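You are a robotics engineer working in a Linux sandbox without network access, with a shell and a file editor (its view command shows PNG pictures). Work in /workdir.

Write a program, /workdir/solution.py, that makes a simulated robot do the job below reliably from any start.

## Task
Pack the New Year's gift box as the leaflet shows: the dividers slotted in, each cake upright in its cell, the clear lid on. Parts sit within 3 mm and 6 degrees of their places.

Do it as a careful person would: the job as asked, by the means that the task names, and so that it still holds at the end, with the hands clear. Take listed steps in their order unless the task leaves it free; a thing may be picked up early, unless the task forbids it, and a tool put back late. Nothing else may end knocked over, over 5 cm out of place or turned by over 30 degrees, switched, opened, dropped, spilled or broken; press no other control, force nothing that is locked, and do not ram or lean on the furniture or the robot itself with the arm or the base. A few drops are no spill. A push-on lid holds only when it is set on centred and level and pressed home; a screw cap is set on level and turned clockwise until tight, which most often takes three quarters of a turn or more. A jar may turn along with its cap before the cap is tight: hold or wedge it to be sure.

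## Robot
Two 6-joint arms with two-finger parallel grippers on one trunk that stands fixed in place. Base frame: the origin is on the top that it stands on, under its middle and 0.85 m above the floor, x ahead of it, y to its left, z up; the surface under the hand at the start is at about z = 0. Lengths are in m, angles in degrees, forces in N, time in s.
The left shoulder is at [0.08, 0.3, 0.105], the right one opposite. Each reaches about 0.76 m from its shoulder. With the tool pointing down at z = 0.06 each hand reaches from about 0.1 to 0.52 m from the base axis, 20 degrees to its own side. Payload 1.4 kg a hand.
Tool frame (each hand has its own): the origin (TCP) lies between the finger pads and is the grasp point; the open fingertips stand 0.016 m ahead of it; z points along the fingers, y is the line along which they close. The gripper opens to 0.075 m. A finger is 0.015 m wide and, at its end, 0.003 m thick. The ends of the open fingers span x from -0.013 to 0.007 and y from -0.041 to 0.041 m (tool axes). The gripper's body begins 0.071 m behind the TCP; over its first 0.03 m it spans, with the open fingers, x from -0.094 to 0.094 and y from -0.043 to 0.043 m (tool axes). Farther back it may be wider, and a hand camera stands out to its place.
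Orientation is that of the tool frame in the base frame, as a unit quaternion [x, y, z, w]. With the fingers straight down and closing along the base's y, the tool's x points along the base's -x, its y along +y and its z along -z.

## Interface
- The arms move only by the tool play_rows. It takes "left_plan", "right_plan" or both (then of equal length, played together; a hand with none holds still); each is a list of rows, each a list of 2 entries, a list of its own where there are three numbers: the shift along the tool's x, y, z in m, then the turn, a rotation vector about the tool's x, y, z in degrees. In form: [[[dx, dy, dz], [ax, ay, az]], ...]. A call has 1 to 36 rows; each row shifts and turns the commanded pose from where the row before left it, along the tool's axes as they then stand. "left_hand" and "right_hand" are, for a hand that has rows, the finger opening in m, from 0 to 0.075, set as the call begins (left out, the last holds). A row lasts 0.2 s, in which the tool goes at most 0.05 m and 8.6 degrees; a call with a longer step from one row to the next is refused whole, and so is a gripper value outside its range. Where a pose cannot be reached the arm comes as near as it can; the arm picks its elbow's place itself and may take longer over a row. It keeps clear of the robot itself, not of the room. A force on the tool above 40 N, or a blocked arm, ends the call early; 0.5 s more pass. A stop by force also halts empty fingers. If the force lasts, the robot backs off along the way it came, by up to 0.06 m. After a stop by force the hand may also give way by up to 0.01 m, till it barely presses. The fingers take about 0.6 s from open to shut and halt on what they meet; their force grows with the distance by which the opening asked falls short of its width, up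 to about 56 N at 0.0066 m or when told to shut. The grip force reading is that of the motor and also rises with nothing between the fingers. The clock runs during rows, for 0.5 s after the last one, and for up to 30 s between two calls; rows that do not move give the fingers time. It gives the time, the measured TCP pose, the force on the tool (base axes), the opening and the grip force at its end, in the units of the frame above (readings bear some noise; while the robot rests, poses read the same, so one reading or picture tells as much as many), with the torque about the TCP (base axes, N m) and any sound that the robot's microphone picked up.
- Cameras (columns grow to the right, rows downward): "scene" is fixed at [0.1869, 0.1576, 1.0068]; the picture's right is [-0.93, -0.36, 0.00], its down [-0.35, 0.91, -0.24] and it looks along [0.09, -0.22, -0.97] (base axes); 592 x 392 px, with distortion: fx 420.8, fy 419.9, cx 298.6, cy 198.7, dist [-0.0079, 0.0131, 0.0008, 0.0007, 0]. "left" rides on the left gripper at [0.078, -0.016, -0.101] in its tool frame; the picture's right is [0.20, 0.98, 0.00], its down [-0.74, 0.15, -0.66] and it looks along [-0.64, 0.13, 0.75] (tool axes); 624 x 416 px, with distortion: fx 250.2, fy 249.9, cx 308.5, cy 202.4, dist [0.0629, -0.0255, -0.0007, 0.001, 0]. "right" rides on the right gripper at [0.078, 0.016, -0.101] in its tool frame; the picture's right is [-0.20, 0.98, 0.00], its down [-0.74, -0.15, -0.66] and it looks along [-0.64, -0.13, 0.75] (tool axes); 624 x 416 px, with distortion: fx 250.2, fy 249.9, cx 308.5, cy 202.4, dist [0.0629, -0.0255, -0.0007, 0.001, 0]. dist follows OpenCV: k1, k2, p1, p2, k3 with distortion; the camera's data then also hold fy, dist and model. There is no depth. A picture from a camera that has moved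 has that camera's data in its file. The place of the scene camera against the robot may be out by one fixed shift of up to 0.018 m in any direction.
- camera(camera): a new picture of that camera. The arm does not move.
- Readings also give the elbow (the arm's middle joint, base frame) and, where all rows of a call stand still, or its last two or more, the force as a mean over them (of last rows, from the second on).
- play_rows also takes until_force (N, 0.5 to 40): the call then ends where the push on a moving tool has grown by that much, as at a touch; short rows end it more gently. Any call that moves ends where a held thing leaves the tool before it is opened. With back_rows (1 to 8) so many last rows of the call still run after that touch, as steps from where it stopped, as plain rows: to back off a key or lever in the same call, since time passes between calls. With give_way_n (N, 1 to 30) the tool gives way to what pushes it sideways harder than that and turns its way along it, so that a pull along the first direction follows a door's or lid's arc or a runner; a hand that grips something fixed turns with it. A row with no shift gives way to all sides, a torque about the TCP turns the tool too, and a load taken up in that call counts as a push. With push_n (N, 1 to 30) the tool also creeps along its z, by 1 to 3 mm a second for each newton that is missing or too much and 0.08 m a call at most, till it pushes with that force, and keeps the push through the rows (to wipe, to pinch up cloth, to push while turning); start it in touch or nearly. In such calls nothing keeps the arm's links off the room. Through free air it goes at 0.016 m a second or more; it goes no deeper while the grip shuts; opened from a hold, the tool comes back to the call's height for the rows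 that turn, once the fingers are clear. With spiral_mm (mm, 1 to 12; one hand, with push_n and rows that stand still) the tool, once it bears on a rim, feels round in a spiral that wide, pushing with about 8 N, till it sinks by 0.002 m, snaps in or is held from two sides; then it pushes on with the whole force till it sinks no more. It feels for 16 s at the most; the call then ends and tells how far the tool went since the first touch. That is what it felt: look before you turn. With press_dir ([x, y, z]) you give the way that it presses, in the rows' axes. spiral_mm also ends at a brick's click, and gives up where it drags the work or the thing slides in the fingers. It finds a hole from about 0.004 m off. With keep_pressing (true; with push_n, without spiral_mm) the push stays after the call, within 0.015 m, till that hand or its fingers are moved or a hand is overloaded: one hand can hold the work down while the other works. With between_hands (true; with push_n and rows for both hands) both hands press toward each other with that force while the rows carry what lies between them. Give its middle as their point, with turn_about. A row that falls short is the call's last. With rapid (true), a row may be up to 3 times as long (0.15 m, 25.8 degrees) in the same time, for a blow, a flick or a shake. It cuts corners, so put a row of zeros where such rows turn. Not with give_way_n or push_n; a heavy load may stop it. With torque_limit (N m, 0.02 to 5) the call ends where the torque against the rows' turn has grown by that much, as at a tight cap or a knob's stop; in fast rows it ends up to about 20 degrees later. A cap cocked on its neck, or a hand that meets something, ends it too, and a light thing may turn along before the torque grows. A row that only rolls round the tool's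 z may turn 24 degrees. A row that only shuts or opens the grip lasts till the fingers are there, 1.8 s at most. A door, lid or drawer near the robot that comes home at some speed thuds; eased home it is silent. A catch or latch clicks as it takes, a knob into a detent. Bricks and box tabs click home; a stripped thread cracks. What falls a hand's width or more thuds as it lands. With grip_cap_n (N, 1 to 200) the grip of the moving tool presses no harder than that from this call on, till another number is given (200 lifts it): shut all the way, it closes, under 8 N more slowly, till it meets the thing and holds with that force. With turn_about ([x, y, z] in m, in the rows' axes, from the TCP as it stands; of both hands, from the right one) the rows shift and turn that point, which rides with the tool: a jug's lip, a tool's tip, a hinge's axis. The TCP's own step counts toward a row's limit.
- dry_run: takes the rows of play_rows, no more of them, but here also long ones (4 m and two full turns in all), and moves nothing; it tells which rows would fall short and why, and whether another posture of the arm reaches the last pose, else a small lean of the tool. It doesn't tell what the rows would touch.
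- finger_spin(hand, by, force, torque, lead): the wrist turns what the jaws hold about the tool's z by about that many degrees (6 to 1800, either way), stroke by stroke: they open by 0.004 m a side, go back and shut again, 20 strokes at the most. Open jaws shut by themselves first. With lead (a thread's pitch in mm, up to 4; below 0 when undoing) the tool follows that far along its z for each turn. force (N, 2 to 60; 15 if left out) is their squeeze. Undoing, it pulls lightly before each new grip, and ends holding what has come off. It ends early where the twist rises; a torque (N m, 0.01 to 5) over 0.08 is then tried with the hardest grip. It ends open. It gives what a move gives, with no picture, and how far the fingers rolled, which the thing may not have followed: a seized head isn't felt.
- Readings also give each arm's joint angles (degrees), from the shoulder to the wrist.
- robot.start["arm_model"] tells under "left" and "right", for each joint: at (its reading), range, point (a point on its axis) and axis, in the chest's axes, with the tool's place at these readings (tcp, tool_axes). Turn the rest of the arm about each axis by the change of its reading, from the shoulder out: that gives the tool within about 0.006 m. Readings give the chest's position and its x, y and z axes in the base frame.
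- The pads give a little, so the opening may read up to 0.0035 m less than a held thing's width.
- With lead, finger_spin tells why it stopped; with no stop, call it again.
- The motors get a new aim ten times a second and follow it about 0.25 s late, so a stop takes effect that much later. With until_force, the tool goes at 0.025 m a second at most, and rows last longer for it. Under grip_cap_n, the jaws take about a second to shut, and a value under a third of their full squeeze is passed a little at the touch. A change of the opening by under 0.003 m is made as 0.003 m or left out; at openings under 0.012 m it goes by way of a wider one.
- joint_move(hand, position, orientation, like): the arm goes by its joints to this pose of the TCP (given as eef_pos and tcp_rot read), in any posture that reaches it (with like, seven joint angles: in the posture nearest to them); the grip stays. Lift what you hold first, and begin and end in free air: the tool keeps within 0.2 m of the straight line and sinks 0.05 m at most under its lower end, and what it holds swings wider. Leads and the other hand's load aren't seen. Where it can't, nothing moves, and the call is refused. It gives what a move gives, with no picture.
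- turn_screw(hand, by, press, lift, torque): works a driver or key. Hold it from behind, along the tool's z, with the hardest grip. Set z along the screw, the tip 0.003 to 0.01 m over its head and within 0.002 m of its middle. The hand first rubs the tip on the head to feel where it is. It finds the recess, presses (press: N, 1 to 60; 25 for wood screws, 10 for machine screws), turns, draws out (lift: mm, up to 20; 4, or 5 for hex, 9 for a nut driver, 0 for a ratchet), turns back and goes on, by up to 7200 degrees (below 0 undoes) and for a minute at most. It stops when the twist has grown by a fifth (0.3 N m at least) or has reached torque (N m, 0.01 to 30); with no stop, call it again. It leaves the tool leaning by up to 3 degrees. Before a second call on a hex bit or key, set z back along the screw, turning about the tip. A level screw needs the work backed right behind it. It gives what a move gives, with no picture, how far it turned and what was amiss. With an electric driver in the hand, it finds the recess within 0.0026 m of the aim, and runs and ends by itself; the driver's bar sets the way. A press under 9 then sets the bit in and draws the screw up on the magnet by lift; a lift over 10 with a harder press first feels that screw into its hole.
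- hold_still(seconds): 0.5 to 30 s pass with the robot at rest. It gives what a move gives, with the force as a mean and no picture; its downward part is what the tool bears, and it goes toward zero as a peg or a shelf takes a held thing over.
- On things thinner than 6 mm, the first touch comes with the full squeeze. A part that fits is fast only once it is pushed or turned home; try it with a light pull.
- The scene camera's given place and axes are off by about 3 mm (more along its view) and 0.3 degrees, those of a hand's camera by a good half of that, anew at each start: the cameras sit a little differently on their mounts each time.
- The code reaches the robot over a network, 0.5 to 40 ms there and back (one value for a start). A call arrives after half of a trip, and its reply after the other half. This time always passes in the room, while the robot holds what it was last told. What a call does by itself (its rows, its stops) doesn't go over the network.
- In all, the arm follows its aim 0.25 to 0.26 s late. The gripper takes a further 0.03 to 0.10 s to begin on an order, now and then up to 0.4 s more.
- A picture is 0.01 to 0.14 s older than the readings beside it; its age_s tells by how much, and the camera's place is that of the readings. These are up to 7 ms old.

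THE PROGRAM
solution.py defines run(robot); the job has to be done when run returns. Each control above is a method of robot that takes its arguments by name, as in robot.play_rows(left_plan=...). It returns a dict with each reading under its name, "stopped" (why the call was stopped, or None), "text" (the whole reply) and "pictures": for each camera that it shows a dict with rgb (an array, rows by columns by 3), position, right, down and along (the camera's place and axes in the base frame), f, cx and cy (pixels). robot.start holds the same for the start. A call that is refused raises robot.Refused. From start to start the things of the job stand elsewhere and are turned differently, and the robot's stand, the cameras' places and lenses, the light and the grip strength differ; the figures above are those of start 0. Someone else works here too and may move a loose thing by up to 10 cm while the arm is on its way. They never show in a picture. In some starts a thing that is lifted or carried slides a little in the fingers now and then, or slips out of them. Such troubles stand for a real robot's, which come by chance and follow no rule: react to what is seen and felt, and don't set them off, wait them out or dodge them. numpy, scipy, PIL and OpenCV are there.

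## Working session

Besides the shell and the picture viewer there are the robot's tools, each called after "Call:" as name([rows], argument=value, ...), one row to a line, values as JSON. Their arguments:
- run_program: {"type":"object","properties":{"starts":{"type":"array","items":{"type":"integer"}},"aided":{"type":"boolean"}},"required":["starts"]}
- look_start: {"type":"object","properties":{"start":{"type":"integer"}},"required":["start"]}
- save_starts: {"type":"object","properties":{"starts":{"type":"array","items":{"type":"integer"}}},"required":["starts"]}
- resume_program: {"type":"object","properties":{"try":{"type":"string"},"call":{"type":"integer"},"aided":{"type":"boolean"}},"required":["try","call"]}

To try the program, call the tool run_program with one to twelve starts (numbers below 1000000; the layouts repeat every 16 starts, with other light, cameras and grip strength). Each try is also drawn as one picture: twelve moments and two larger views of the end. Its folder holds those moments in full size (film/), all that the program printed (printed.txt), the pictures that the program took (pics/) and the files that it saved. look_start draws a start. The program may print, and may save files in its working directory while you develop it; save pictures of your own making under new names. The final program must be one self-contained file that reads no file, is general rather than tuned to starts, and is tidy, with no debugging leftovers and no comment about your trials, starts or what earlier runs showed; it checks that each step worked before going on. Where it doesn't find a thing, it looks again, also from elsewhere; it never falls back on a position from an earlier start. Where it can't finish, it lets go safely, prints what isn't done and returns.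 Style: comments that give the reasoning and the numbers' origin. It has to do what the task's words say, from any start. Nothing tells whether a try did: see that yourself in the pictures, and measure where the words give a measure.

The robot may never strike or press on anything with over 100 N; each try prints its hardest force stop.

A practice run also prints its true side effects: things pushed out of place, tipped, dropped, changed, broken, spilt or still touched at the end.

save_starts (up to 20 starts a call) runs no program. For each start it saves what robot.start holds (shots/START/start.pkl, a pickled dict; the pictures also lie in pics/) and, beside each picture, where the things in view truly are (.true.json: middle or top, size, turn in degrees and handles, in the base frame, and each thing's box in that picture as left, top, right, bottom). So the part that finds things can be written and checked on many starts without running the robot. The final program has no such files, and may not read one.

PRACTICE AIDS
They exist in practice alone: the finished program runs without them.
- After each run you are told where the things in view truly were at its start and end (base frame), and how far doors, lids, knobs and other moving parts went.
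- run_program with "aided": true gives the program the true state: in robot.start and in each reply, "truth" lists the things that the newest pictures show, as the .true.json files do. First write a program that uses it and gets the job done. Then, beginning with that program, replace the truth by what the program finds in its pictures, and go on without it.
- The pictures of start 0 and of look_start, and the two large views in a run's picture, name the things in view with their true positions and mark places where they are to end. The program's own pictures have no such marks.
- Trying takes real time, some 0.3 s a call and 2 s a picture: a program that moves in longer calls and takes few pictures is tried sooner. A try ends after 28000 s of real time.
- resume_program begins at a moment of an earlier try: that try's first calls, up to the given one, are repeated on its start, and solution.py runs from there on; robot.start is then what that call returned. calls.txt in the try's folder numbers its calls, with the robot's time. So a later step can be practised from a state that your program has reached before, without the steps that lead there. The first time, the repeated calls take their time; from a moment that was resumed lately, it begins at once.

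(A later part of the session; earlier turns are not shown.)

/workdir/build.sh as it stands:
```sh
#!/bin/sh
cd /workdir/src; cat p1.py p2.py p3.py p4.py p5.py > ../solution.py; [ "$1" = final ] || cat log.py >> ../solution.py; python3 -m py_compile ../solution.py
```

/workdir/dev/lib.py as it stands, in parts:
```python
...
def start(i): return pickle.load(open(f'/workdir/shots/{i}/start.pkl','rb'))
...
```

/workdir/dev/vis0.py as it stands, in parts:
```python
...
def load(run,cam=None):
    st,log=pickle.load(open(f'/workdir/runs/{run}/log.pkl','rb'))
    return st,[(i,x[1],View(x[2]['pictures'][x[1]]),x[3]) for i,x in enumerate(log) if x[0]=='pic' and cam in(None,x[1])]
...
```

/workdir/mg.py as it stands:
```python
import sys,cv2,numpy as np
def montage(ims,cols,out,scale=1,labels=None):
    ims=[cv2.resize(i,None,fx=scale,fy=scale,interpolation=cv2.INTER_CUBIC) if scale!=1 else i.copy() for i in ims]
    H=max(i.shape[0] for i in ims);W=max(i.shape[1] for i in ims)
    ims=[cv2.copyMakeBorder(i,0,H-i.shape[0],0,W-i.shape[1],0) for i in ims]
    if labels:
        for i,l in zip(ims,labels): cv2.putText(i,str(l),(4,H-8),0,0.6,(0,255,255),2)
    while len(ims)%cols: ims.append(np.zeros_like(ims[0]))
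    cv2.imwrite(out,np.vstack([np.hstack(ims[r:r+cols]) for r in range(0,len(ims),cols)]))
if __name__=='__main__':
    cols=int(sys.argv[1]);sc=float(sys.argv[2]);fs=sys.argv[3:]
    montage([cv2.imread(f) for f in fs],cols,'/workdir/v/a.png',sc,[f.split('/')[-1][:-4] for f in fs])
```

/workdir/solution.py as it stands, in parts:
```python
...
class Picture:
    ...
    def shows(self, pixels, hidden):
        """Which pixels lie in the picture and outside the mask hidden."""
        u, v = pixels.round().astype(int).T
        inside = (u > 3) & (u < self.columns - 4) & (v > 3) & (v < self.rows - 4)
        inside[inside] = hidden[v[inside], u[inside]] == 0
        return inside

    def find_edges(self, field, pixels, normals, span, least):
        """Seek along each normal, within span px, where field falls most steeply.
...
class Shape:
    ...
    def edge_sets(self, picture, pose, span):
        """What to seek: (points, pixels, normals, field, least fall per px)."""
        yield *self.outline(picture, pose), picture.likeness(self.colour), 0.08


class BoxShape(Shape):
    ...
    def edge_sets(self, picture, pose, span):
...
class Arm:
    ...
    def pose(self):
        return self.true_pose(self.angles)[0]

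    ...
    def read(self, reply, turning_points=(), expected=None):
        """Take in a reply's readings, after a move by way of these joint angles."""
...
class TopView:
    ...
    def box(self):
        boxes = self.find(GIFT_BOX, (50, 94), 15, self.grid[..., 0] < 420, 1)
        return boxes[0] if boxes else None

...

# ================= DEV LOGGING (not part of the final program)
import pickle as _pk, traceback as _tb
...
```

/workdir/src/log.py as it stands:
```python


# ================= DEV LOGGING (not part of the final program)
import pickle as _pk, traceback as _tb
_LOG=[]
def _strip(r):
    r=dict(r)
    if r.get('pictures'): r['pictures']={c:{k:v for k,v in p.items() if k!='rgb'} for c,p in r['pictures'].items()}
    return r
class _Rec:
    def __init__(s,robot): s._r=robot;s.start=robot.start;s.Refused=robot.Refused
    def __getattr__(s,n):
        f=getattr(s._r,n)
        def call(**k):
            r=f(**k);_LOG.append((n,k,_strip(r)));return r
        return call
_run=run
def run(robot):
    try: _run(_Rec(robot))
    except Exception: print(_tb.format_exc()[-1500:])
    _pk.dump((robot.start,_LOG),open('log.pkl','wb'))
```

```bash
cd /workdir && cat src/p5.py; cat dev/lib.py dev/plan.py
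```

```text
# ---------------------------------------------------------------- the job

PADS = (0, 0, 11)  # tool frame: the part of the fingers that takes hold
# The gripper's body, as the robot's description bounds it.
BODY = np.array([(x, y, -71) for x in (-94, -47, 0, 47, 94) for y in (-43, 0, 43)], float)


def hand_pose(point, yaw, lean):
    """The tool with its pads at point, the fingers leaning toward the direction yaw."""
    return upright(point, yaw) @ rigid(turn=(0, 180 - lean, 0)) @ inverse(rigid(PADS))


def hold_of(kind, lean):
    """The tool in the part's frame.  Leaning lowers the tips' near corner, so rise."""
    return hand_pose(kind.grip + (0, 0, lean / 10), 0, lean)


class Move:
    """How one arm takes a thing to a place: its lean, and the thing's two yaws."""

    def __init__(self, cost, arm, thing, hold, yaw, goal):
        self.cost, self.arm, self.thing, self.hold, self.yaw, self.goal = cost, arm, thing, hold, yaw, goal


class Job:
    def __init__(self, robot):
        self.robot = robot
        self.arms = [Arm(robot, "right"), Arm(robot, "left")]
        self.box, self.loose, self.packed = None, [], []
        self.load, self.held = None, None  # the thing in hand, and its pose in the tool frame
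        self.busy, self.calibrated = list(self.arms), []

    # -- getting about

    def clear(self, pose, opening, ignore=None, gap=9):
        """Whether the hand and its load keep gap away from everything at this pose."""
        points = [BODY, *hand_pieces(opening)[:4]]
        if self.load:
            foot = self.load.kind.foot
            rim = np.vstack([foot] + [dots(a, b, 12) for a, b in zip(foot, np.roll(foot, 1, 0))])
            points.append(moved(self.held, rim))
        points = moved(pose, np.vstack(points))
        x, y, z = moved(inverse(self.box.pose), points).T
        # Behind the tray leans the leaflet, at 65 degrees; left of it stands the
        # scale, 70 above it; on the right lie flat packets.
        if np.any((x > 268 + 0.47 * z) | (y > TRAY_HIGH[1] + 20) & (z < 70 + gap)
                  | (y < TRAY_LOW[1] - 10) & (z < 35 + gap)):
            return False
        return not any(np.any((thing.distance(points) < gap) & (z < thing.kind.height + gap))
                       for thing in [self.box] + self.loose if thing not in (ignore, self.load))

    def travel(self, arm, goal, opening=None):
        """Go to goal, or above it: at the lowest level that passes over everything."""
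        for other in self.busy:
            if other is not arm:
                self.park(other)
        self.busy = [arm]
        start, gape = arm.pose, max(arm.opening, opening or 0)
        for level in np.arange(max(start[2, 3], goal[2, 3]), 200, 8):
            ends = [raised(pose, level - pose[2, 3]) for pose in (start, goal)]
            first, last = (arm.solve(pose)[0] for pose in ends)
            count = 2 + int(np.linalg.norm(six_of(inverse(start) @ goal) * (1, 1, 1, 2, 2, 2)) / 10)
            if all(self.clear(arm.true_pose(angles)[0], gape)
                   for angles in np.linspace(first, last, count)):
                break
        else:
            ends = [raised(pose, max(0, 160 - pose[2, 3])) for pose in (start, goal)]
        if ends[0][2, 3] > start[2, 3] + 2:
            arm.go(ends[0], pace=20)
        arm.get_in_step()
        arm.go(ends[1], pace=25 if self.load else 40, opening=opening)

    def park(self, arm):
        """Draw the arm back beside the tray, out of the other's way and of the picture."""
        outward = np.sign(arm.pivots[0, 1])
        place = arm.pivots[0] * (1, 1, 0) + (190, 70 * outward, 140)
        goal = hand_pose(place, arm.bearing(place), 0)
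        arm.go(raised(arm.pose, max(0, 140 - arm.pose[2, 3])), pace=25)
        arm.get_in_step()
        arm.go(goal, opening=WIDE)
        self.busy = [other for other in self.busy if other is not arm]

    # -- looking

    def survey(self):
        """Find the box and the loose parts in the scene camera's picture."""
        for arm in self.busy:
            self.park(arm)
        view = TopView(Picture(self.robot.camera(camera="scene")["pictures"]["scene"]))
        self.box = self.box or view.box()
        if self.box is None:
            raise Unfinished("the box is not to be seen")
        self.loose = view.loose_things(self.box)

    def look(self, arm):
        """Take a picture from the hand, and correct the arm by the box if it shows."""
        picture = arm.picture()
        things = [(thing.kind, inverse(arm.camera) @ thing.pose)
                  for thing in self.packed if thing.kind.round]
        if self.load:
            things.append((self.load.kind, inverse(arm.mount) @ self.held))
        pieces = [piece for kind, pose in things for piece in kind.shape.seen_from(pose)]
        picture.box_seen = arm.sight(picture, BOX, self.box.pose, picture.covering(pieces, 4))
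        return picture

    def calibrate(self, arm):
        """Look at the box from several sides, so that the arm learns its errors."""
        seen = 0
        for turn, height in ((0, 125), (40, 100), (-40, 100), (0, 90), (20, 140), (-20, 140)):
            for short in range(-20, 200, 20):
                bearing = arm.bearing(self.box.place)
                place = moved(upright(self.box.place, bearing + turn), (-short, 0, height))
                goal = hand_pose(place, bearing + turn, 0)
                if arm.reaches(goal):
                    self.travel(arm, goal, WIDE)
                    picture = self.look(arm)
                    arm.place_camera(picture)
                    seen += picture.box_seen
                    break
            if seen == 3:
                self.calibrated.append(arm)
                return
        raise Unfinished(f"the {arm.side} hand's camera does not make out the box")

    def spot(self, arm, picture, thing, doubt):
        """Fit a standing thing to a hand's picture, starting from its believed pose."""
        camera = inverse(arm.camera)
        # Where things of one colour overlap, there is no edge between them.
        pieces = [piece for other in self.loose + self.packed
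                  if other is not thing and other.kind.shape.colour == thing.kind.shape.colour
                  for piece in other.kind.shape.seen_from(camera @ other.pose)]
        fit = Fit(picture, thing.kind.shape, camera @ thing.pose, spread(*doubt),
                  picture.covering(pieces))
        return fit if fit.good(25, 0.5) else None

    def follow(self, arm, thing, doubt):
        """Look at a loose thing and note where it stands; False if it isn't there."""
        fit = self.spot(arm, self.look(arm), thing, (doubt, doubt, 2.5, 0.7, 0.7, doubt / 3))
        if fit:
            turn = 0 if thing.kind.round else fit.change[5]
            thing.pose = upright(moved(thing.pose, fit.change[:3]), yaw_of(thing.pose) + turn)
        return bool(fit)

    def follow_load(self, arm, picture, doubt):
        """Note how the load sits in the fingers; False if it isn't made out."""
        kind = self.load.kind
        fit = Fit(picture, kind.shape, inverse(arm.mount) @ self.held, spread(*doubt))
        if fit.good(20, 0.45):
            self.held = arm.mount @ fit.pose
        return fit.good(20, 0.45)

    # -- planning

    def turnings(self, arm, kind, pose):
        """The yaws at which a part may be taken or set down, the easiest first."""
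        bearing = arm.bearing(pose[:3, 3])
        if kind.round:
            return [(abs(turn) / 10, bearing + turn) for turn in (0, 25, -25, 50, -50, 75, -75)]
        yaws = yaw_of(pose) + np.array([0, 180])
        return sorted((abs(wrapped(yaw - bearing)) / 10, yaw) for yaw in yaws)

    def stance(self, arm, thing, hold, pose, loose):
        """The easiest yaw at which the arm can work at pose, as (cost, yaw), or None."""
        for cost, yaw in self.turnings(arm, thing.kind, pose):
            tool = upright(pose[:3, 3], yaw) @ hold
            if (arm.reaches(tool) and arm.reaches(raised(tool, 45), 3)
                    and (not loose or self.clear(tool, thing.kind.gape, thing, 4))):
                return cost, yaw
        return None

    def plan(self, things, goal, arms, into_box=True):
        """The easiest Move of one of these things to goal, or None."""
        best = None
        for lean in (0, 7, 14, 21):
            for arm in arms:
                hold = hold_of(things[0].kind, lean)
                end = self.stance(arm, things[0], hold, goal, not into_box)
                for thing in things if end else ():
                    start = self.stance(arm, thing, hold, thing.pose, True)
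                    if start:
                        cost = (lean + start[0] + end[0] + 2 * (arm not in self.busy)
                                + np.linalg.norm(thing.place - goal[:3, 3]) / 100)
                        if best is None or cost < best.cost:
                            best = Move(cost, arm, thing, hold, start[1], upright(goal[:3, 3], end[1]))
            if best and best.cost < lean + 7:
                break
        return best

    def free_places(self, thing):
        """Bare places on the tray for a thing, the roomiest first."""
        grid = np.mgrid[TRAY_LOW[0] + 40:TRAY_HIGH[0] - 40:20, TRAY_LOW[1] + 40:TRAY_HIGH[1] - 40:20, :1]
        places = moved(self.box.pose, grid.reshape(3, -1).T)
        room = np.min([other.distance(places) for other in [self.box] + self.loose
                       if other is not thing], 0)
        return places[np.argsort(-room)[:np.sum(room > 40)]]

    def plan_relay(self, things, goal):
        """A Move to a free place from which the other arm can reach goal, or None."""
        for place in self.free_places(None):
            between = Thing(things[0].kind, upright(place, yaw_of(things[0].pose)))
            for arm, other in (self.arms, self.arms[::-1]):
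                if self.plan([between], goal, [other]):
                    move = self.plan(things, between.pose, [arm], False)
                    if move:
                        return move
        return None

    # -- handling

    def take(self, move):
        """Grasp and lift a thing.  False if it isn't where it was, or isn't held."""
        arm, thing, kind = move.arm, move.thing, move.thing.kind
        thing.pose = upright(thing.place, move.yaw)
        over = kind.height - kind.grip[2] + 5  # the lift that brings the tips level with its top
        self.travel(arm, raised(thing.pose @ move.hold, over + 22), WIDE)
        if not self.follow(arm, thing, 7):
            return False
        arm.go(raised(thing.pose @ move.hold, over + 6), pace=15, opening=kind.gape)
        for lift in (over + 6, 0):
            for _ in range(4):
                if not self.follow(arm, thing, 2):
                    return False
                off = six_of(inverse(raised(thing.pose @ move.hold, lift)) @ arm.pose)
                if np.all(abs(off) < ((3, 2.5, 4, 3, 3, 3) if lift else (2, 1.3, 1.2, 2, 2, 1.5))):
                    break
                arm.go(raised(thing.pose @ move.hold, lift), pace=10)
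            if lift:
                arm.go(thing.pose @ move.hold, pace=10)
        arm.set_fingers(0, kind.force)
        if abs(arm.opening - kind.width) > 9:
            return False
        # The pads have drawn the thing into their middle plane.
        self.load, self.held = thing, inverse(arm.pose) @ thing.pose
        centre = moved(self.held, kind.grip)
        lean = np.degrees(np.arctan2(self.held[0, 2], self.held[2, 2]))
        self.held = rigid(centre * (1, 0, 1), (0, lean, 0)) @ rigid(-kind.grip)
        start = arm.pose
        arm.go(raised(start, 14), raised(start, 30), pace=10)
        return self.follow_load(arm, self.look(arm), (1, 0.5, 1, 0.5, 1, 0.5 if kind is not LID else 2))

    def aim(self, arm, goal, tolerance):
        """Bring the load's foot to goal, looking again after each step."""
        kind = self.load.kind
        doubt = (1, 0.1, 1, 0.1, 1, 0.1) if kind in (LONG, SHORT) else (1, 0.5, 1, 1, 2, 1)
        for attempt in range(7):
            if not self.follow_load(arm, self.look(arm), doubt):
                return False
            foot = kind.foot * (not kind.round)
            off = moved(inverse(goal) @ arm.pose @ self.held, foot) - foot
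            slack = 1 + attempt / 6
            if abs(off[:, :2]).max() < tolerance * slack and abs(off[:, 2]).max() < 3 * slack:
                return True
            arm.go(goal @ inverse(self.held), pace=12)
        return False

    def put(self, arm, goal, into_box):
        """Set the load down at goal and let go.  False if that didn't come about."""
        thing, kind = self.load, self.load.kind
        # Its foot is aimed 5 above the dividers, whose top is 30 above the tray.
        lift = TRAY + 35 - goal[2, 3] if into_box else 12
        self.travel(arm, raised(goal, lift) @ inverse(self.held))
        if not self.aim(arm, raised(goal, lift), 0.9 if into_box else 4):
            return False
        if into_box:
            arm.go(raised(goal, lift - 16) @ inverse(self.held), pace=6, touching=not kind.round)
            self.follow_load(arm, self.look(arm), (1, 0.1, 1, 0.1, 1, 0.1))
            if (arm.pose @ self.held)[2, 3] > goal[2, 3] + lift - 12:
                return False
        if kind.round and into_box:
            arm.go(raised(goal, 5) @ inverse(self.held), pace=6)
            self.aim(arm, raised(goal, 5), 0.9)
        arm.go(raised(goal, -1 if kind.round else -3) @ inverse(self.held), pace=5, touching=True)
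        self.look(arm)
        thing.pose = goal
        self.let_go(arm)
        return True

    def let_go(self, arm):
        """Open by 4 mm a side, which the next cake leaves room for, and rise."""
        self.load = None
        arm.set_fingers(max(arm.opening + 8, 14))
        start = arm.pose
        arm.go(raised(start, 15), raised(start, 30), pace=10)

    def step(self, kind, slot):
        goal = self.box.pose @ slot
        for _ in range(5):
            things = [thing for thing in self.loose if thing.kind is kind]
            if not things:
                self.survey()
                continue
            move = self.plan(things, goal, self.arms)
            direct = move is not None
            move = move or self.plan_relay(things, goal)
            if move is None:
                raise Unfinished(f"no arm can bring a {kind.name} to its place")
            if move.arm not in self.calibrated:
                self.calibrate(move.arm)
            if not self.take(move):
                if self.load:
                    raise Unfinished("lost sight of the load")
                self.let_go(move.arm)
                self.survey()
                continue
            if not self.put(move.arm, move.goal, direct):
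                raise Unfinished("put failed")
            if direct:
                self.loose.remove(move.thing)
                self.packed.append(move.thing)
                self.spot(move.arm, self.look(move.arm), move.thing, (2, 2, 2, 1, 1, 1))
                return
        raise Unfinished(f"a {kind.name} could not be packed")


def run(robot):
    job = Job(robot)
    try:
        job.survey()
        for kind, slot in STEPS:
            job.step(kind, slot)
        job.survey()
    except (Unfinished, Halted) as reason:
        print("Not done:", reason)
import sys,pickle,json,glob,os
sys.path.insert(0,'/workdir')
from mg import montage
for f in os.environ.get('PARTS','p1 p2 p3 p4 p5').split():
    if os.path.exists(f'/workdir/src/{f}.py'): exec(compile(open(f'/workdir/src/{f}.py').read(),f'/workdir/src/{f}.py','exec'))
np.set_printoptions(precision=2,suppress=True,linewidth=200)
def draw(pic,items=(),box=None,s=1.5,gam=.65):
    x0,y0,x1,y1=box or (0,0,pic.columns,pic.rows)
    im=((pic.rgb[y0:y1,x0:x1,::-1].clip(0,255)/255.)**gam*255).astype(np.uint8);im=cv2.resize(im,None,fx=s,fy=s,interpolation=cv2.INTER_CUBIC)
    for P,col in items:
        for p in P: cv2.circle(im,tuple(np.round(((np.array(p)-[x0,y0]+.5)*s-.5)*16).astype(int).clip(-10**6,10**6).tolist()),14,col,-1,16,4)
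    return im
def marks(pic,shape,pose,hidden=0):
    out=[];hidden=pic.hidden|hidden
    for P,uv,n,F,l in shape.edge_sets(pic,pose,2):
        k=pic.shows(uv,hidden)
        if not k.any(): continue
        f,ok=pic.find_edges(F,uv[k],n[k],2,l);ok&=abs(((f-uv[k])*n[k]).sum(1))<1
        out+=[(uv[k][ok],(0,255,0)),(uv[k][~ok],(255,255,0))]
    return out
def start(i): return pickle.load(open(f'/workdir/shots/{i}/start.pkl','rb'))
def truth(i):
    T={}
    for c in('scene','left','right'):
        for t in json.load(open(f'/workdir/shots/{i}/pics/000_{c}.true.json'))['things']:
            if 'size' in t: T[t['name'],tuple(t['centre'])]=t
    return list(T.values())
def tool_of(r,h): return rigid(1000*np.array(r[h+'_eef_pos']),Rotation.from_quat(r[h+'_tcp_rot']).as_rotvec(degrees=True))
from lib import *
import time
class R: pass
for i in range(16):
    r=R();r.start=start(i);j=Job(r);V=TopView(Picture(r.start['pictures']['scene']));j.box=V.box();j.loose=V.loose_things(j.box);o=[];t=time.time()
    for kind,slot in STEPS:
        goal=j.box.pose@slot
        for k in range(2):
            th=[t_ for t_ in j.loose if t_.kind is kind]
            if not th: o.append('none');break
            m=j.plan(th,goal,j.arms);d=m is not None;m=m or j.plan_relay(th,goal)
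            if not m: o.append(kind.name[:2]+':FAIL');break
            j.busy=[m.arm];lean=180-abs(six_of(m.hold)[4])
            o.append('%s%s:%s%.0f/%.0f/%.0f'%('' if d else '*',kind.name[:2],m.arm.side[0].upper(),lean,wrapped(m.yaw-m.arm.bearing(m.thing.place)),wrapped(yaw_of(m.goal)-m.arm.bearing(m.goal[:3,3]))))
            if d: j.loose.remove(m.thing);break
            m.thing.pose=m.goal
    print(i,' '.join(o),'%.0fs'%(time.time()-t),flush=True)
```

```bash
cd /workdir && ./build.sh && ls runs && python3 - <<'E'
import pickle
s=pickle.load(open('shots/0/start.pkl','rb'))
print(s.keys()); print(s['arm_model']['right'])
E
```

```text
002_start1
003_start0
004_start1
004_start8
005_start0
005_start1
005_start14
005_start8
dict_keys(['stopped', 'text', 'time', 'left_eef_pos', 'left_tcp_rot', 'left_contact_force', 'left_torque', 'left_opening', 'left_grip_force', 'left_joint angles', 'left_elbow', 'right_eef_pos', 'right_tcp_rot', 'right_contact_force', 'right_torque', 'right_opening', 'right_grip_force', 'right_joint angles', 'right_elbow', 'chest position', 'chest axes', 'pictures', 'arm_model'])
{'at': [0.62, 25.56, 0.0, 73.57, 81.63, 89.39, 0.52], 'range': [[-148.0, 173.0], [-88.0, 118.0], [0.0, 0.0], [2.0, 175.0], [-88.0, 88.0], [2.0, 178.0], [-118.0, 118.0]], 'point': [[0.06, -0.3, -0.0409], [0.08, -0.2998, 0.0], [0.08, -0.2998, 0.0], [0.1939, -0.2985, 0.2382], [0.4453, -0.2958, 0.2586], [0.4838, -0.2954, 0.184], [0.4438, -0.2954, 0.1493]], 'axis': [[0.0, 0.0, 1.0], [-0.0109, 0.9999, 0.0], [0.0, 0.0, 0.0], [-0.0109, 0.9999, 0.0], [-0.0109, 0.9999, 0.0], [-0.9999, -0.0109, 0.0133], [-0.0135, 0.0106, -0.9999]], 'slides': [False, False, False, False, False, False, False], 'tcp': [0.3981, -0.2941, 0.0189], 'tool_axes': [[-0.9999, -0.0019, 0.0134], [-0.0017, 0.9999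, 0.0106], [-0.0135, 0.0106, -0.9999]]}
```

View /workdir/start0/pics/000_scene.png

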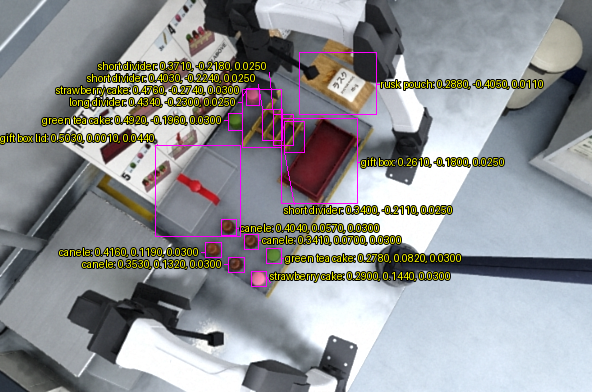

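Call:
run_program(starts=[1,3], aided=true)

```text
start 1: the program ran to its end; ended at 182 s after 135 calls; force stops 0; side effects: gb cake0 is still touched; picture: runs/006_start1/film.png
truly, at the start (base frame, m): long divider middle [0.441, -0.178, 0.025], turned -96.0 degrees; short divider middle [0.409, -0.175, 0.025], turned -96.0 degrees; short divider middle [0.377, -0.171, 0.025], turned -96.0 degrees; short divider middle [0.345, -0.168, 0.025], turned -96.0 degrees; green tea cake middle [0.257, 0.119, 0.03], turned -6.0 degrees; canele middle [0.391, 0.168, 0.03], turned -6.0 degrees; strawberry cake middle [0.487, -0.218, 0.03], turned -6.0 degrees; canele middle [0.327, 0.175, 0.03], turned -6.0 degrees; canele middle [0.384, 0.105, 0.03], turned -6.0 degrees; strawberry cake middle [0.263, 0.181, 0.03], turned -6.0 degrees; canele middle [0.321, 0.112, 0.03], turned -6.0 degrees; green tea cake middle [0.495, -0.139, 0.03], turned -6.0 degrees; gift box lid middle [0.488, 0.058, 0.044], turned -96.0 degrees; shop scale tare button middle [0.418, 0.302, 0.064], slid to -0.0 (shut 0.0, open 0.002); rusk pouch middle [0.311, -0.366, 0.011], turned -98.0 degrees; shop scale middle [0.568, 0.346, 0.21], turned -96.0 degrees
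truly, at the end (base frame, m): long divider middle [0.262, -0.145, 0.03], turned -96.0 degrees; short divider middle [0.257, -0.189, 0.03], turned 174.0 degrees; short divider middle [0.262, -0.145, 0.03], turned 174.0 degrees; short divider middle [0.267, -0.102, 0.03], turned 174.0 degrees; green tea cake middle [0.289, -0.076, 0.061], turned -22.0 degrees; canele middle [0.391, 0.168, 0.03], turned -6.0 degrees; strawberry cake middle [0.487, -0.218, 0.03], turned -6.0 degrees; canele middle [0.327, 0.175, 0.03], turned -6.0 degrees; canele middle [0.384, 0.105, 0.03], turned -6.0 degrees; canele middle [0.321, 0.112, 0.03], turned -6.0 degrees; green tea cake middle [0.495, -0.139, 0.03], turned -6.0 degrees; gift box lid middle [0.488, 0.058, 0.044], turned -96.0 degrees; gift box middle [0.262, -0.145, 0.025], turned -96.0 degrees; gift packing tray middle [0.369, -0.055, 0.011], turned -96.0 degrees; rusk pouch middle [0.311, -0.366, 0.011], turned -98.0 degrees; rusk pouch middle [0.299, -0.48, 0.011], turned -93.0 degrees
truly, parts that move: shop scale tare button slides from 0 (shut) to 2 (open) mm: -0 at the start, -0 to -0 on the way, -0 at the end
Not done: put failed

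start 3: the program ran to its end; ended at 163 s after 131 calls; force stops 0; side effects: gb cake0 is still touched; picture: runs/006_start3/film.png
truly, at the start (base frame, m): long divider middle [0.449, -0.171, 0.025], turned -95.0 degrees; short divider middle [0.417, -0.168, 0.025], turned -95.0 degrees; short divider middle [0.385, -0.165, 0.025], turned -95.0 degrees; short divider middle [0.353, -0.163, 0.025], turned -95.0 degrees; green tea cake middle [0.259, 0.123, 0.03], turned -5.0 degrees; canele middle [0.392, 0.174, 0.03], turned -5.0 degrees; strawberry cake middle [0.495, -0.21, 0.03], turned -5.0 degrees; canele middle [0.328, 0.18, 0.03], turned -5.0 degrees; canele middle [0.387, 0.111, 0.03], turned -5.0 degrees; strawberry cake middle [0.265, 0.185, 0.03], turned -5.0 degrees; canele middle [0.323, 0.117, 0.03], turned -5.0 degrees; green tea cake middle [0.502, -0.13, 0.03], turned -5.0 degrees; gift box lid middle [0.491, 0.066, 0.044], turned -95.0 degrees; shop scale tare button middle [0.417, 0.309, 0.064], slid to -0.0 (shut 0.0, open 0.002); rusk pouch middle [0.323, -0.361, 0.011], turned -97.0 degrees; shop scale middle [0.565, 0.356, 0.21], turned -95.0 degrees
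truly, at the end (base frame, m): long divider middle [0.269, -0.142, 0.03], turned -95.0 degrees; short divider middle [0.265, -0.185, 0.03], turned 175.0 degrees; short divider middle [0.269, -0.142, 0.03], turned 175.0 degrees; short divider middle [0.273, -0.098, 0.03], turned 175.0 degrees; green tea cake middle [0.261, 0.123, 0.063], turned -5.0 degrees; canele middle [0.392, 0.174, 0.03], turned -5.0 degrees; strawberry cake middle [0.495, -0.21, 0.03], turned -5.0 degrees; canele middle [0.328, 0.18, 0.03], turned -5.0 degrees; canele middle [0.387, 0.111, 0.03], turned -5.0 degrees; strawberry cake middle [0.265, 0.185, 0.03], turned -5.0 degrees; canele middle [0.323, 0.117, 0.03], turned -5.0 degrees; green tea cake middle [0.502, -0.13, 0.03], turned -5.0 degrees; gift box lid middle [0.491, 0.066, 0.044], turned -95.0 degrees; shop scale tare button middle [0.417, 0.309, 0.064], slid to -0.0 (shut 0.0, open 0.002); gift packing tray middle [0.375, -0.049, 0.011], turned -95.0 degrees; gift box middle [0.27, -0.141, 0.025], turned -95.0 degrees
truly, parts that move: shop scale tare button slides from 0 (shut) to 2 (open) mm: -0 at the start, -0 to -0 on the way, -0 at the end
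Not done: lost sight of the load
```

View /workdir/runs/006_start1/film.png

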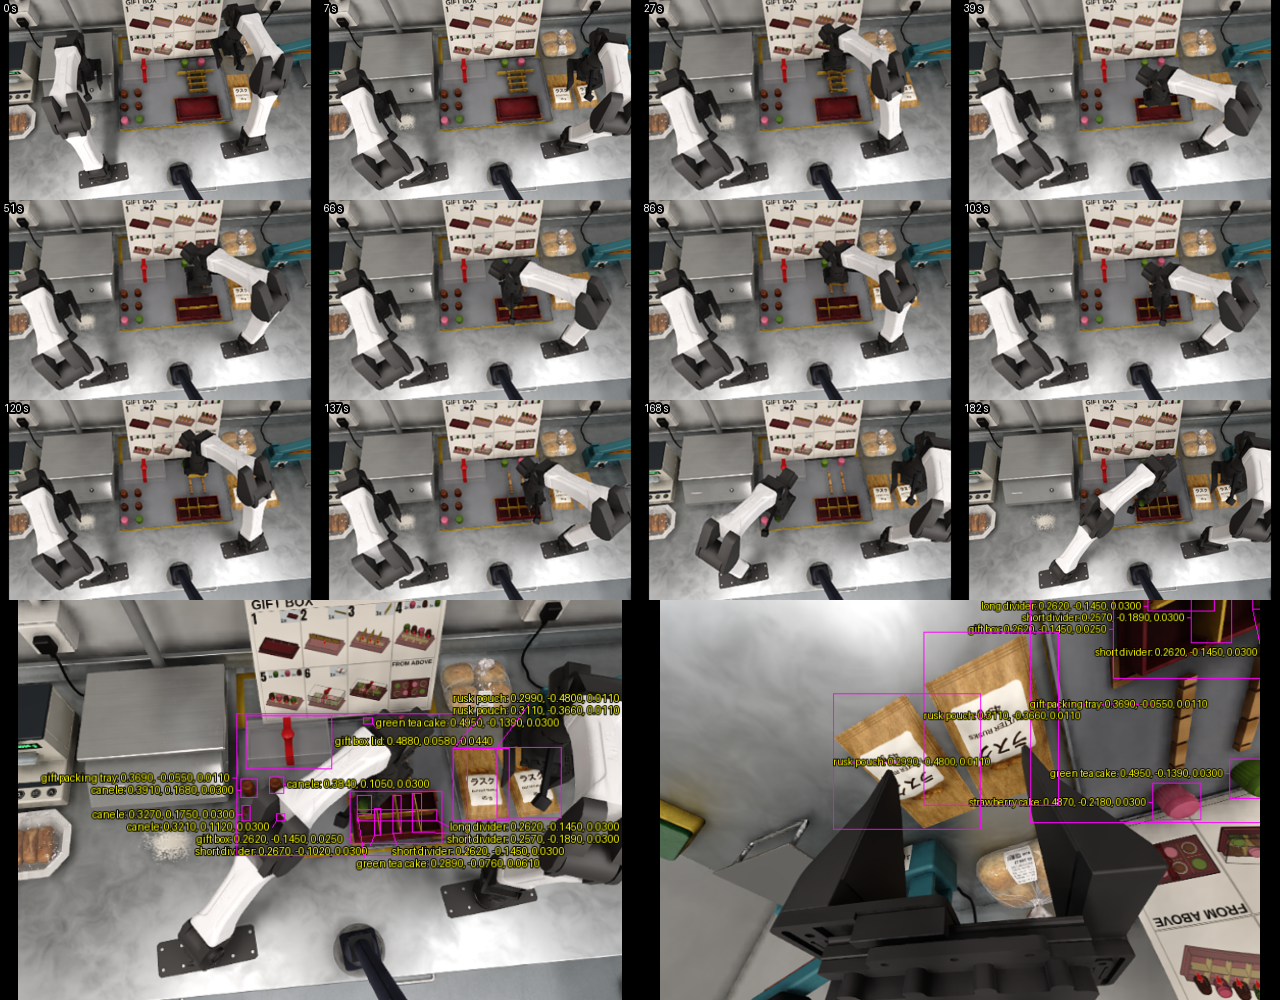

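```bash
cd /workdir && tail -32 runs/006_start1/calls.txt | cut -c1-200; ls runs/006_start1/pics | tail -12; python3 - <<'E'
import pickle
s,L=pickle.load(open('runs/006_start1/log.pkl','rb'))
for n,k,r in L[-14:]:
    print(n,{a:b for a,b in k.items() if 'plan' not in a}, r.get('left_opening'),r.get('right_opening'),r.get('right_grip_force'),list((r.get('pictures') or {}).keys()),[t for t in r.get('truth',[]) if 'green' in t['name']][:1])
print(L[-2][2]['text'])
E
```

```text
104 146.3 s camera
105 149.3 s play_rows
106 149.3 s camera
107 153.8 s play_rows
108 153.8 s camera
109 157.6 s play_rows
110 157.6 s camera
111 160.2 s play_rows
112 160.2 s camera
113 161.4 s play_rows
114 161.4 s camera
115 163.0 s play_rows
116 163.0 s camera
117 165.5 s play_rows
118 167.7 s play_rows
119 167.7 s camera
120 169.1 s play_rows
121 172.6 s play_rows
122 172.6 s camera
123 174.3 s play_rows
124 174.3 s camera
125 175.5 s play_rows
126 175.5 s camera
127 176.8 s play_rows
128 176.8 s camera
129 177.9 s play_rows
130 178.0 s camera
131 179.2 s play_rows
132 179.2 s camera
133 180.4 s play_rows
134 180.4 s camera
135 181.6 s play_rows
146_left.json
146_left.png
148_left.json
148_left.png
151_left.json
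151_left.png
153_left.json
153_left.png
155_left.json
155_left.png
157_left.json
157_left.png
camera {'camera': 'left'} None None None ['left'] [{'name': 'green tea cake', 'centre': [0.291, -0.085, 0.085], 'size': [0.033, 0.033, 0.038], 'yaw': -22.0, 'tilt': 1, 'foot_top_z': [0.065, 0.104]}]
play_rows {} 0.0289 0.0748 0.1 [] [{'name': 'green tea cake', 'centre': [0.292, -0.08, 0.057], 'size': [0.033, 0.033, 0.038], 'yaw': -23.0, 'tilt': 1, 'foot_top_z': [0.038, 0.077]}]
camera {'camera': 'left'} None None None ['left'] [{'name': 'green tea cake', 'centre': [0.292, -0.08, 0.057], 'size': [0.033, 0.033, 0.038], 'yaw': -23.0, 'tilt': 1, 'foot_top_z': [0.038, 0.077]}]
play_rows {} 0.0289 0.0748 0.1 [] [{'name': 'green tea cake', 'centre': [0.29, -0.08, 0.06], 'size': [0.033, 0.033, 0.038], 'yaw': -23.0, 'tilt': 1, 'foot_top_z': [0.041, 0.079]}]
camera {'camera': 'left'} None None None ['left'] [{'name': 'green tea cake', 'centre': [0.29, -0.08, 0.06], 'size': [0.033, 0.033, 0.038], 'yaw': -23.0, 'tilt': 1, 'foot_top_z': [0.041, 0.079]}]
play_rows {} 0.0289 0.0748 0.0 [] [{'name': 'green tea cake', 'centre': [0.291, -0.08, 0.06], 'size': [0.033, 0.033, 0.038], 'yaw': -22.0, 'tilt': 1, 'foot_top_z': [0.041, 0.079]}]
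camera {'camera': 'left'} None None None ['left'] [{'name': 'green tea cake', 'centre': [0.291, -0.08, 0.06], 'size': [0.033, 0.033, 0.038], 'yaw': -22.0, 'tilt': 1, 'foot_top_z': [0.041, 0.079]}]
play_rows {} 0.0289 0.0748 0.1 [] [{'name': 'green tea cake', 'centre': [0.29, -0.079, 0.065], 'size': [0.033, 0.033, 0.038], 'yaw': -22.0, 'tilt': 1, 'foot_top_z': [0.046, 0.085]}]
camera {'camera': 'left'} None None None ['left'] [{'name': 'green tea cake', 'centre': [0.29, -0.079, 0.065], 'size': [0.033, 0.033, 0.038], 'yaw': -22.0, 'tilt': 1, 'foot_top_z': [0.046, 0.085]}]
play_rows {} 0.0289 0.0748 0.0 [] [{'name': 'green tea cake', 'centre': [0.292, -0.083, 0.069], 'size': [0.033, 0.033, 0.038], 'yaw': -22.0, 'tilt': 1, 'foot_top_z': [0.05, 0.088]}]
camera {'camera': 'left'} None None None ['left'] [{'name': 'green tea cake', 'centre': [0.292, -0.083, 0.069], 'size': [0.033, 0.033, 0.038], 'yaw': -22.0, 'tilt': 1, 'foot_top_z': [0.05, 0.088]}]
play_rows {} 0.0289 0.0748 0.0 [] [{'name': 'green tea cake', 'centre': [0.293, -0.084, 0.068], 'size': [0.033, 0.033, 0.038], 'yaw': -23.0, 'tilt': 1, 'foot_top_z': [0.049, 0.087]}]
camera {'camera': 'left'} None None None ['left'] [{'name': 'green tea cake', 'centre': [0.293, -0.084, 0.068], 'size': [0.033, 0.033, 0.038], 'yaw': -23.0, 'tilt': 1, 'foot_top_z': [0.049, 0.087]}]
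play_rows {} 0.0289 0.0748 0.1 [] [{'name': 'green tea cake', 'centre': [0.289, -0.076, 0.061], 'size': [0.033, 0.033, 0.038], 'yaw': -22.0, 'tilt': 1, 'foot_top_z': [0.041, 0.08]}]
taken
```

```bash
cd /workdir && cat mg.py && cat > dev/replay.py <<'E'
"""replay.py RUN [first last] : trace of a logged run; pictures of fits for calls first..last"""
import sys,os,pickle,glob,time
os.environ['PARTS']=''
from PIL import Image
import numpy as np, cv2
sys.path.insert(0,'/workdir')
from mg import montage
np.set_printoptions(precision=1,suppress=True,linewidth=220)
class End(BaseException): pass
class Fake:
    class Refused(Exception): pass
    def __init__(s,d):
        s.start,s.log=pickle.load(open(d+'/log.pkl','rb'));s.n=0
        s.files=[f for f in sorted(glob.glob(d+'/pics/*.png'),key=lambda f:int(os.path.basename(f).split('_')[0])) if not os.path.basename(f).startswith('000')]
        s.k=0;s.truth=s.start.get('truth',[]);s.time=0
    def __getattr__(s,name):
        def call(**k):
            if s.n>=len(s.log): raise End()
            n,kk,r=s.log[s.n];s.n+=1
            if n!=name: print('DIVERGED',s.n,n,name);raise End()
            if isinstance(r,str): raise s.Refused(r)
            r=dict(r)
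            if r.get('pictures'):
                P={}
                for c,p in r['pictures'].items():
                    f=s.files[s.k];s.k+=1;assert c in f,(c,f)
                    P[c]=dict(p,rgb=np.array(Image.open(f).convert('RGB')))
                r['pictures']=P
            s.truth=r.get('truth',s.truth);s.time=r.get('time',s.time);s.last=r
            return r
        return call
def load(d,src=None):
    code=open(src or d+'/solution.py').read().split('# ================= DEV')[0]
    G={'__name__':'sol'};exec(compile(code,'sol','exec'),G);return G
def draw(pic,items=(),box=None,s=1.5,gam=.65,text=''):
    x0,y0,x1,y1=box or (0,0,pic.columns,pic.rows)
    im=((pic.rgb[y0:y1,x0:x1,::-1].clip(0,255)/255.)**gam*255).astype(np.uint8);im=cv2.resize(im,None,fx=s,fy=s,interpolation=cv2.INTER_CUBIC)
    for P,col in items:
        for p in P: cv2.circle(im,tuple(np.round(((np.array(p)-[x0,y0]+.5)*s-.5)*16).astype(int).clip(-10**6,10**6).tolist()),14,col,-1,16,4)
    cv2.putText(im,text,(4,16),0,.5,(0,255,255),1,16)
    return im
def marks(pic,shape,pose,hidden=0):
    out=[];hidden=pic.hidden|hidden
    for P,uv,n,F,l in shape.edge_sets(pic,pose,2):
        k=pic.shows(uv,hidden)
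        if not k.any(): continue
        f,ok=pic.find_edges(F,uv[k],n[k],2,l);ok&=abs(((f-uv[k])*n[k]).sum(1))<1
        out+=[(uv[k][ok],(0,255,0)),(uv[k][~ok],(255,255,0))]
    return out
def replay(d,first=10**9,last=0,src=None,trace=(0,10**9),hook=None):
    G=load(d,src);R=Fake(d);fits=[];S={}
    def say(*a):
        if trace[0]<=R.n<=trace[1]: print('%d'%R.n,*a)
    F0=G['Fit'].__init__
    def init(s,pic,shape,guess,cov,hidden=0,*a,**k):
        F0(s,pic,shape,guess,cov,hidden,*a,**k)
        if first<=R.n<=last: fits.append((R.n,pic,shape,s,hidden))
        if pic.columns>600: say('   fit',getattr(shape,'colour','finger'),'%d/%d'%(s.met,s.due),s.change,'sd',np.sqrt(np.diag(s.covariance)))
    G['Fit'].__init__=init
    def wrap(cls,name):
        f=getattr(cls,name)
        def w(s,*a,**k):
            if cls.__name__=='Job': S['job']=s
            if name not in QUIET: say('>',name,*[getattr(x,'side',None) or getattr(x,'name',None) or '' for x in a])
            r=f(s,*a,**k)
            if name=='go':
                e=G['six_of'](G['inverse'](a[-1])@s.pose);say('  go',s.side[0],a[-1][:3,3],'miss',e,'q',s.angles.round(),'t%.0f'%R.time)
            elif name=='set_fingers': say('  fingers',a,'%.1f'%s.opening,R.last[s.side+'_grip_force'])
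            elif name=='follow_load' and S['job'].load:
                j=S['job'];P=a[0].pose@j.held;say('  load',r,'box',G['six_of'](G['inverse'](j.box.pose)@P),'held',G['six_of'](j.held)[:3],tr(j,j.load.kind,P))
            elif name=='follow': say('  thing',r,G['six_of'](G['inverse'](s.box.pose)@a[1].pose),tr(s,a[1].kind,a[1].pose))
            elif isinstance(r,bool) or r is None and name not in QUIET: say('<',name,r)
            return r
        setattr(cls,name,w)
    def tr(j,kind,P):
        if 'box' not in S:
            b=[t for n,k,r in R.log if not isinstance(r,str) for t in r.get('truth',[]) if t['name']=='gift box']
            if not b: return ''
            S['box']=G['upright']((1000*b[0]['centre'][0],1000*b[0]['centre'][1],11),b[0]['yaw']+90)
        T=[t for t in R.truth if kind.name in t['name'] and 'foot_top_z' in t]
        if not T: return 'T?'
        q=(G['inverse'](j.box.pose)@P)[:3,3]
        c=[G['moved'](G['inverse'](S['box']),1000*np.array(t['centre'][:2]+t['foot_top_z'][:1])) for t in T]
        i=np.argmin([np.linalg.norm(x-q) for x in c]);return 'T %s tilt %s'%(c[i],T[i].get('tilt'))
    QUIET={'go','set_fingers','follow','follow_load'}
    for n in 'survey calibrate take put aim let_go step follow follow_load park'.split()+list(G.get('TRACE',[])):
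        if hasattr(G['Job'],n): wrap(G['Job'],n)
    for n in('go','set_fingers'): wrap(G['Arm'],n)
    if hook: hook(G,R,S)
    try: G['run'](R)
    except End: print('end of log')
    return G,R,S,fits
def show(fits,cols=3,box=None,s=1.0):
    ims={}
    for n,pic,shape,f,h in fits: ims.setdefault(n,[pic,[]])[1].extend(marks(pic,shape,f.pose,h))
    L=[draw(p,m,box if p.columns>600 else None,s,text=str(n)) for n,(p,m) in ims.items()]
    H,W=max(i.shape[0] for i in L),max(i.shape[1] for i in L);cols=min(cols,len(L))
    o=np.zeros((H*-(-len(L)//cols),W*cols,3),np.uint8)
    for k,i in enumerate(L): o[k//cols*H:k//cols*H+i.shape[0],k%cols*W:k%cols*W+i.shape[1]]=i
    cv2.imwrite('/workdir/v/a.png',o)
if __name__=='__main__':
    d='/workdir/runs/'+sys.argv[1];a=[int(x) for x in sys.argv[2:6]]
    tr_=(a[0],a[1]) if a else (0,10**9);f,l=(a[2],a[3]) if len(a)>2 else (10**9,0)
    def stop(G,R,S): R.log=R.log[:max(tr_[1],l)+1] if tr_[1]<len(R.log) and not R.start.get('truth') else R.log
    G,R,S,fits=replay(d,f,l,os.environ.get('SRC'),tr_,stop)
    if fits: show(fits,int(os.environ.get('COLS',3)),eval(os.environ.get('BOX','(150,40,470,330)')),float(os.environ.get('S',1.6)))
E
cd dev && time python3 replay.py 006_start1 104 135 116 126
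```

```text
import sys,cv2,numpy as np
def montage(ims,cols,out,scale=1,labels=None):
    ims=[cv2.resize(i,None,fx=scale,fy=scale,interpolation=cv2.INTER_CUBIC) if scale!=1 else i.copy() for i in ims]
    H=max(i.shape[0] for i in ims);W=max(i.shape[1] for i in ims)
    ims=[cv2.copyMakeBorder(i,0,H-i.shape[0],0,W-i.shape[1],0) for i in ims]
    if labels:
        for i,l in zip(ims,labels): cv2.putText(i,str(l),(4,H-8),0,0.6,(0,255,255),2)
    while len(ims)%cols: ims.append(np.zeros_like(ims[0]))
    cv2.imwrite(out,np.vstack([np.hstack(ims[r:r+cols]) for r in range(0,len(ims),cols)]))
if __name__=='__main__':
    cols=int(sys.argv[1]);sc=float(sys.argv[2]);fs=sys.argv[3:]
    montage([cv2.imread(f) for f in fs],cols,'/workdir/v/a.png',sc,[f.split('/')[-1][:-4] for f in fs])
104    fit box 97/107 [-8.6  2.4 -6.8 -0.   2.4  2.6] sd [0.6 0.7 1.  0.3 0.7 0.3]
104    fit finger 0/0 [0. 0. 0. 0. 0. 0.] sd [0.4 0.3 0.4 0.1 0.2 0.1]
105   go l [126.1 -70.7 152.7] miss [ 1.7 -0.5  0.4  2.9 -1.8  0. ] q [75. 28. 64. 86. 87. 53.] t149
106    fit box 68/80 [ 0.3 -0.5  1.5 -0.1 -0.2 -0.1] sd [1.5 1.1 1.4 0.3 0.6 0.3]
106    fit finger 0/0 [0. 0. 0. 0. 0. 0.] sd [0.4 0.3 0.4 0.1 0.2 0.1]
107   go l [311.   19.4 151.4] miss [ 3.3 -1.1  3.4 -1.9 -1.  -0.2] q [ 53.  28.  65.  86.  89. -48.] t154
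108    fit box 120/184 [ 0.4 -1.7  0.3 -0.1  0.3  0. ] sd [0.2 0.7 0.6 0.2 0.4 0.2]
108    fit finger 0/0 [0. 0. 0. 0. 0. 0.] sd [0.4 0.3 0.4 0.1 0.2 0.1]
108 < calibrate None
108 > take 
109   go l [265.4 126.4 148.2] miss [-0.2  0.2  0.2  0.2  0.4  0. ] q [40.  3. 96. 75. 88.  3.] t158
110    fit box 83/101 [-1.7 -0.3 -4.4  0.4  0.2  0. ] sd [0.3 1.1 0.8 0.2 0.4 0.2]
110    fit green 78/81 [-3.1  3.2  2.8  0.2  0.2  0.1] sd [0.5 0.2 1.2 0.5 0.6 2.3]
110   thing True [-33.6 263.8   2.8   0.    0.  -34.2] T [-33.5 260.9   0. ] tilt 0
111   go l [265.1 130.8  74.4] miss [ 1.5 -0.7 -1.5  0.2 -0.2 -0. ] q [ 40.   3. 114.  58.  88.   3.] t160
112    fit box 87/103 [ 1.2 -1.3  2.3 -0.1 -0.2 -0. ] sd [0.4 1.  0.5 0.2 0.3 0.2]
112    fit green 78/80 [ 0.3 -0.8 -0.6  0.1 -0.1 -0. ] sd [0.4 0.2 0.6 0.5 0.7 0.7]
112   thing True [-33.7 262.9   2.1   0.    0.  -34.2] T [-33.5 260.9   0. ] tilt 0
113   go l [264.8 130.   73.8] miss [ 0.3  0.6  1.9  0.1  0.3 -0.1] q [ 41.   4. 113.  58.  88.   3.] t161
114    fit box 92/108 [-0.8  0.1 -0.6  0.1  0.2 -0. ] sd [0.3 0.9 0.4 0.1 0.2 0.1]
114    fit green 77/80 [ 0.4 -0.2 -0.3  0.1 -0.1 -0. ] sd [0.4 0.2 0.6 0.5 0.6 0.7]
114   thing True [-33.5 262.6   1.9   0.    0.  -34.2] T [-33.5 260.9   0. ] tilt 0
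115   go l [265.  129.6  57.5] miss [ 1.3  0.4  0.3 -0.1  0.3  0.1] q [ 41.   5. 116.  55.  88.   3.] t163
116    fit box 74/95 [-0.3 -0.  -0.5  0.   0.1 -0.1] sd [0.3 0.8 0.4 0.1 0.2 0.1]
116    fit green 80/83 [-0.1  0.2  0.1  0.4 -0.   0. ] sd [0.3 0.2 0.5 0.4 0.7 0.7]
116   thing True [-33.5 262.8   1.9   0.    0.  -34.2] T [-33.5 260.9   0. ] tilt 0
117   fingers (0, 3.5) 29.7 1.7
118   go l [264.2 130.8  86.9] miss [ 2.5 -0.1  1.2  0.   0.3  0. ] q [ 41.   3. 111.  62.  88.   3.] t168
119    fit box 105/131 [ 1.5 -0.6  1.6 -0.2 -0.2  0.1] sd [0.3 0.7 0.4 0.1 0.2 0.1]
119    fit green 26/53 [ 0.7 -0.3 -0.6  0.  -0.3 -0. ] sd [0.4 0.3 0.6 0.5 0.9 0.5]
119   load True box [-36.2 264.4  29.2   0.2   0.2 -34.4] held [ 2.  -0.3 44.6] T [-35.7 262.7  28. ] tilt 1
119 > put left  
120   go l [261.5 132.8 106.6] miss [ 0.1 -0.  -0.3 -0.  -0.5  0. ] q [ 41.   2. 107.  66.  88.   3.] t169
121   go l [299.5 -69.8 106.6] miss [-0.5 -1.9 -3.6  0.2 -0.9 -0.3] q [58. 47. 41. 86. 88.  4.] t173
121 > aim left  
122    fit box 156/158 [-1.4  2.5 -0.5  0.3 -0.2 -0.2] sd [0.1 0.2 0.3 0.1 0.2 0.1]
122    fit green 33/53 [ 0.1 -0.2 -0.2  0.  -0.1  0. ] sd [0.4 0.3 0.7 0.9 1.6 1. ]
122   load True box [ 22.2  61.6  54.5  -1.1  -0.8 -50.7] held [ 2.  -0.5 44.8] T [21.7 61.6 54. ] tilt 1
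123   go l [299.7 -69.7  90.8] miss [ 1.5  0.4  6.4 -0.1  1.   0.3] q [58. 47. 47. 81. 89.  2.] t174
124    fit box 142/145 [-0.6  0.3  1.1  0.   0.   0.2] sd [0.1 0.2 0.3 0.1 0.2 0.1]
124    fit green 36/53 [ 0.1 -0.1  0.   0.1  0.2  0. ] sd [0.5 0.3 0.7 0.9 1.6 1. ]
124   load True box [ 22.2  67.   27.3   0.7   1.  -51.7] held [ 1.9 -0.6 44.8] T [22.2 66.7 27. ] tilt 1
125   go l [299.8 -69.4  90.7] miss [ 1.3 -1.2  4.5  0.4  0.6  0.1] q [58. 46. 49. 81. 88.  3.] t176
126    fit box 143/144 [-0.6 -0.1  0.4 -0.   0.  -0.1] sd [0.1 0.1 0.2 0.1 0.1 0.1]
126    fit green 35/54 [ 0.   0.1 -0.  -0.   0.1  0. ] sd [0.5 0.3 0.7 0.9 1.6 1. ]
126   load True box [ 20.7  66.2  30.   -0.    0.8 -51.2] held [ 1.9 -0.6 44.9] T [20.2 66.5 30. ] tilt 1
127   go l [299.6 -69.3  90.8] miss [ 1.1  0.4  5.6 -0.1  0.7 -0.3] q [58. 46. 49. 80. 89.  3.] t177
128    fit box 140/143 [ 0.1  0.1 -0.2  0.  -0.   0. ] sd [0.1 0.1 0.2 0.1 0.1 0.1]
128    fit green 34/53 [ 0.   0.  -0.1 -0.1 -0.1  0. ] sd [0.5 0.3 0.7 0.9 1.6 1. ]
128   load True box [ 21.7  66.9  29.4   0.2   0.6 -50.9] held [ 1.8 -0.5 44.9] T [21.2 66.6 30. ] tilt 1
129   go l [299.6 -69.4  90.9] miss [ 1.8  0.5 -0.4 -0.   0.3 -0.3] q [58. 45. 49. 81. 89.  3.] t178
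130    fit box 141/142 [ 0.3 -0.1  0.4 -0.1 -0.1 -0. ] sd [0.1 0.1 0.2 0.1 0.1 0.1]
130    fit green 36/53 [ 0.1  0.1 -0.  -0.  -0.1 -0. ] sd [0.5 0.3 0.7 0.9 1.6 1. ]
130   load True box [ 20.9  68.   34.8   0.1   0.4 -50.9] held [ 1.7 -0.4 45. ] T [20.1 67.5 35. ] tilt 1
131   go l [299.5 -69.4  90.9] miss [-3.3 -0.  -2.9  0.1 -0.8 -0.3] q [58. 46. 47. 81. 89.  3.] t179
132    fit box 150/151 [ 0.2 -0.5 -0.4 -0.  -0.  -0. ] sd [0.1 0.1 0.2 0.1 0.1 0.1]
132    fit green 36/53 [-0.  -0.1 -0.1 -0.  -0.  -0. ] sd [0.4 0.3 0.7 0.9 1.6 1. ]
132   load True box [ 23.8  63.6  38.6  -0.5  -0.7 -50.9] held [ 1.8 -0.5 45.1] T [22.5 63.7 39. ] tilt 1
133   go l [299.5 -69.5  91. ] miss [-3.5  0.5 -1.5 -0.  -1.   0.1] q [58. 46. 48. 80. 89.  3.] t180
134    fit box 149/151 [-0.4  0.6 -0.5  0.1  0.1  0.1] sd [0.1 0.1 0.2 0.1 0.1 0.1]
134    fit green 36/53 [ 0.  -0.  -0.1 -0.1 -0.  -0. ] sd [0.4 0.3 0.7 0.9 1.6 1. ]
134   load True box [ 25.3  62.7  37.3  -0.5  -1.  -51.3] held [ 1.8 -0.5 45.2] T [23.6 62.8 38. ] tilt 1
135   go l [299.5 -69.5  91.1] miss [ 4.5  0.4  4.6 -0.   1.  -0.4] q [58. 45. 50. 81. 89.  4.] t182
135 < aim False
135 < put False
Not done: put failed
real	0m8.103s
user	0m8.024s
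sys	0m0.212s
```

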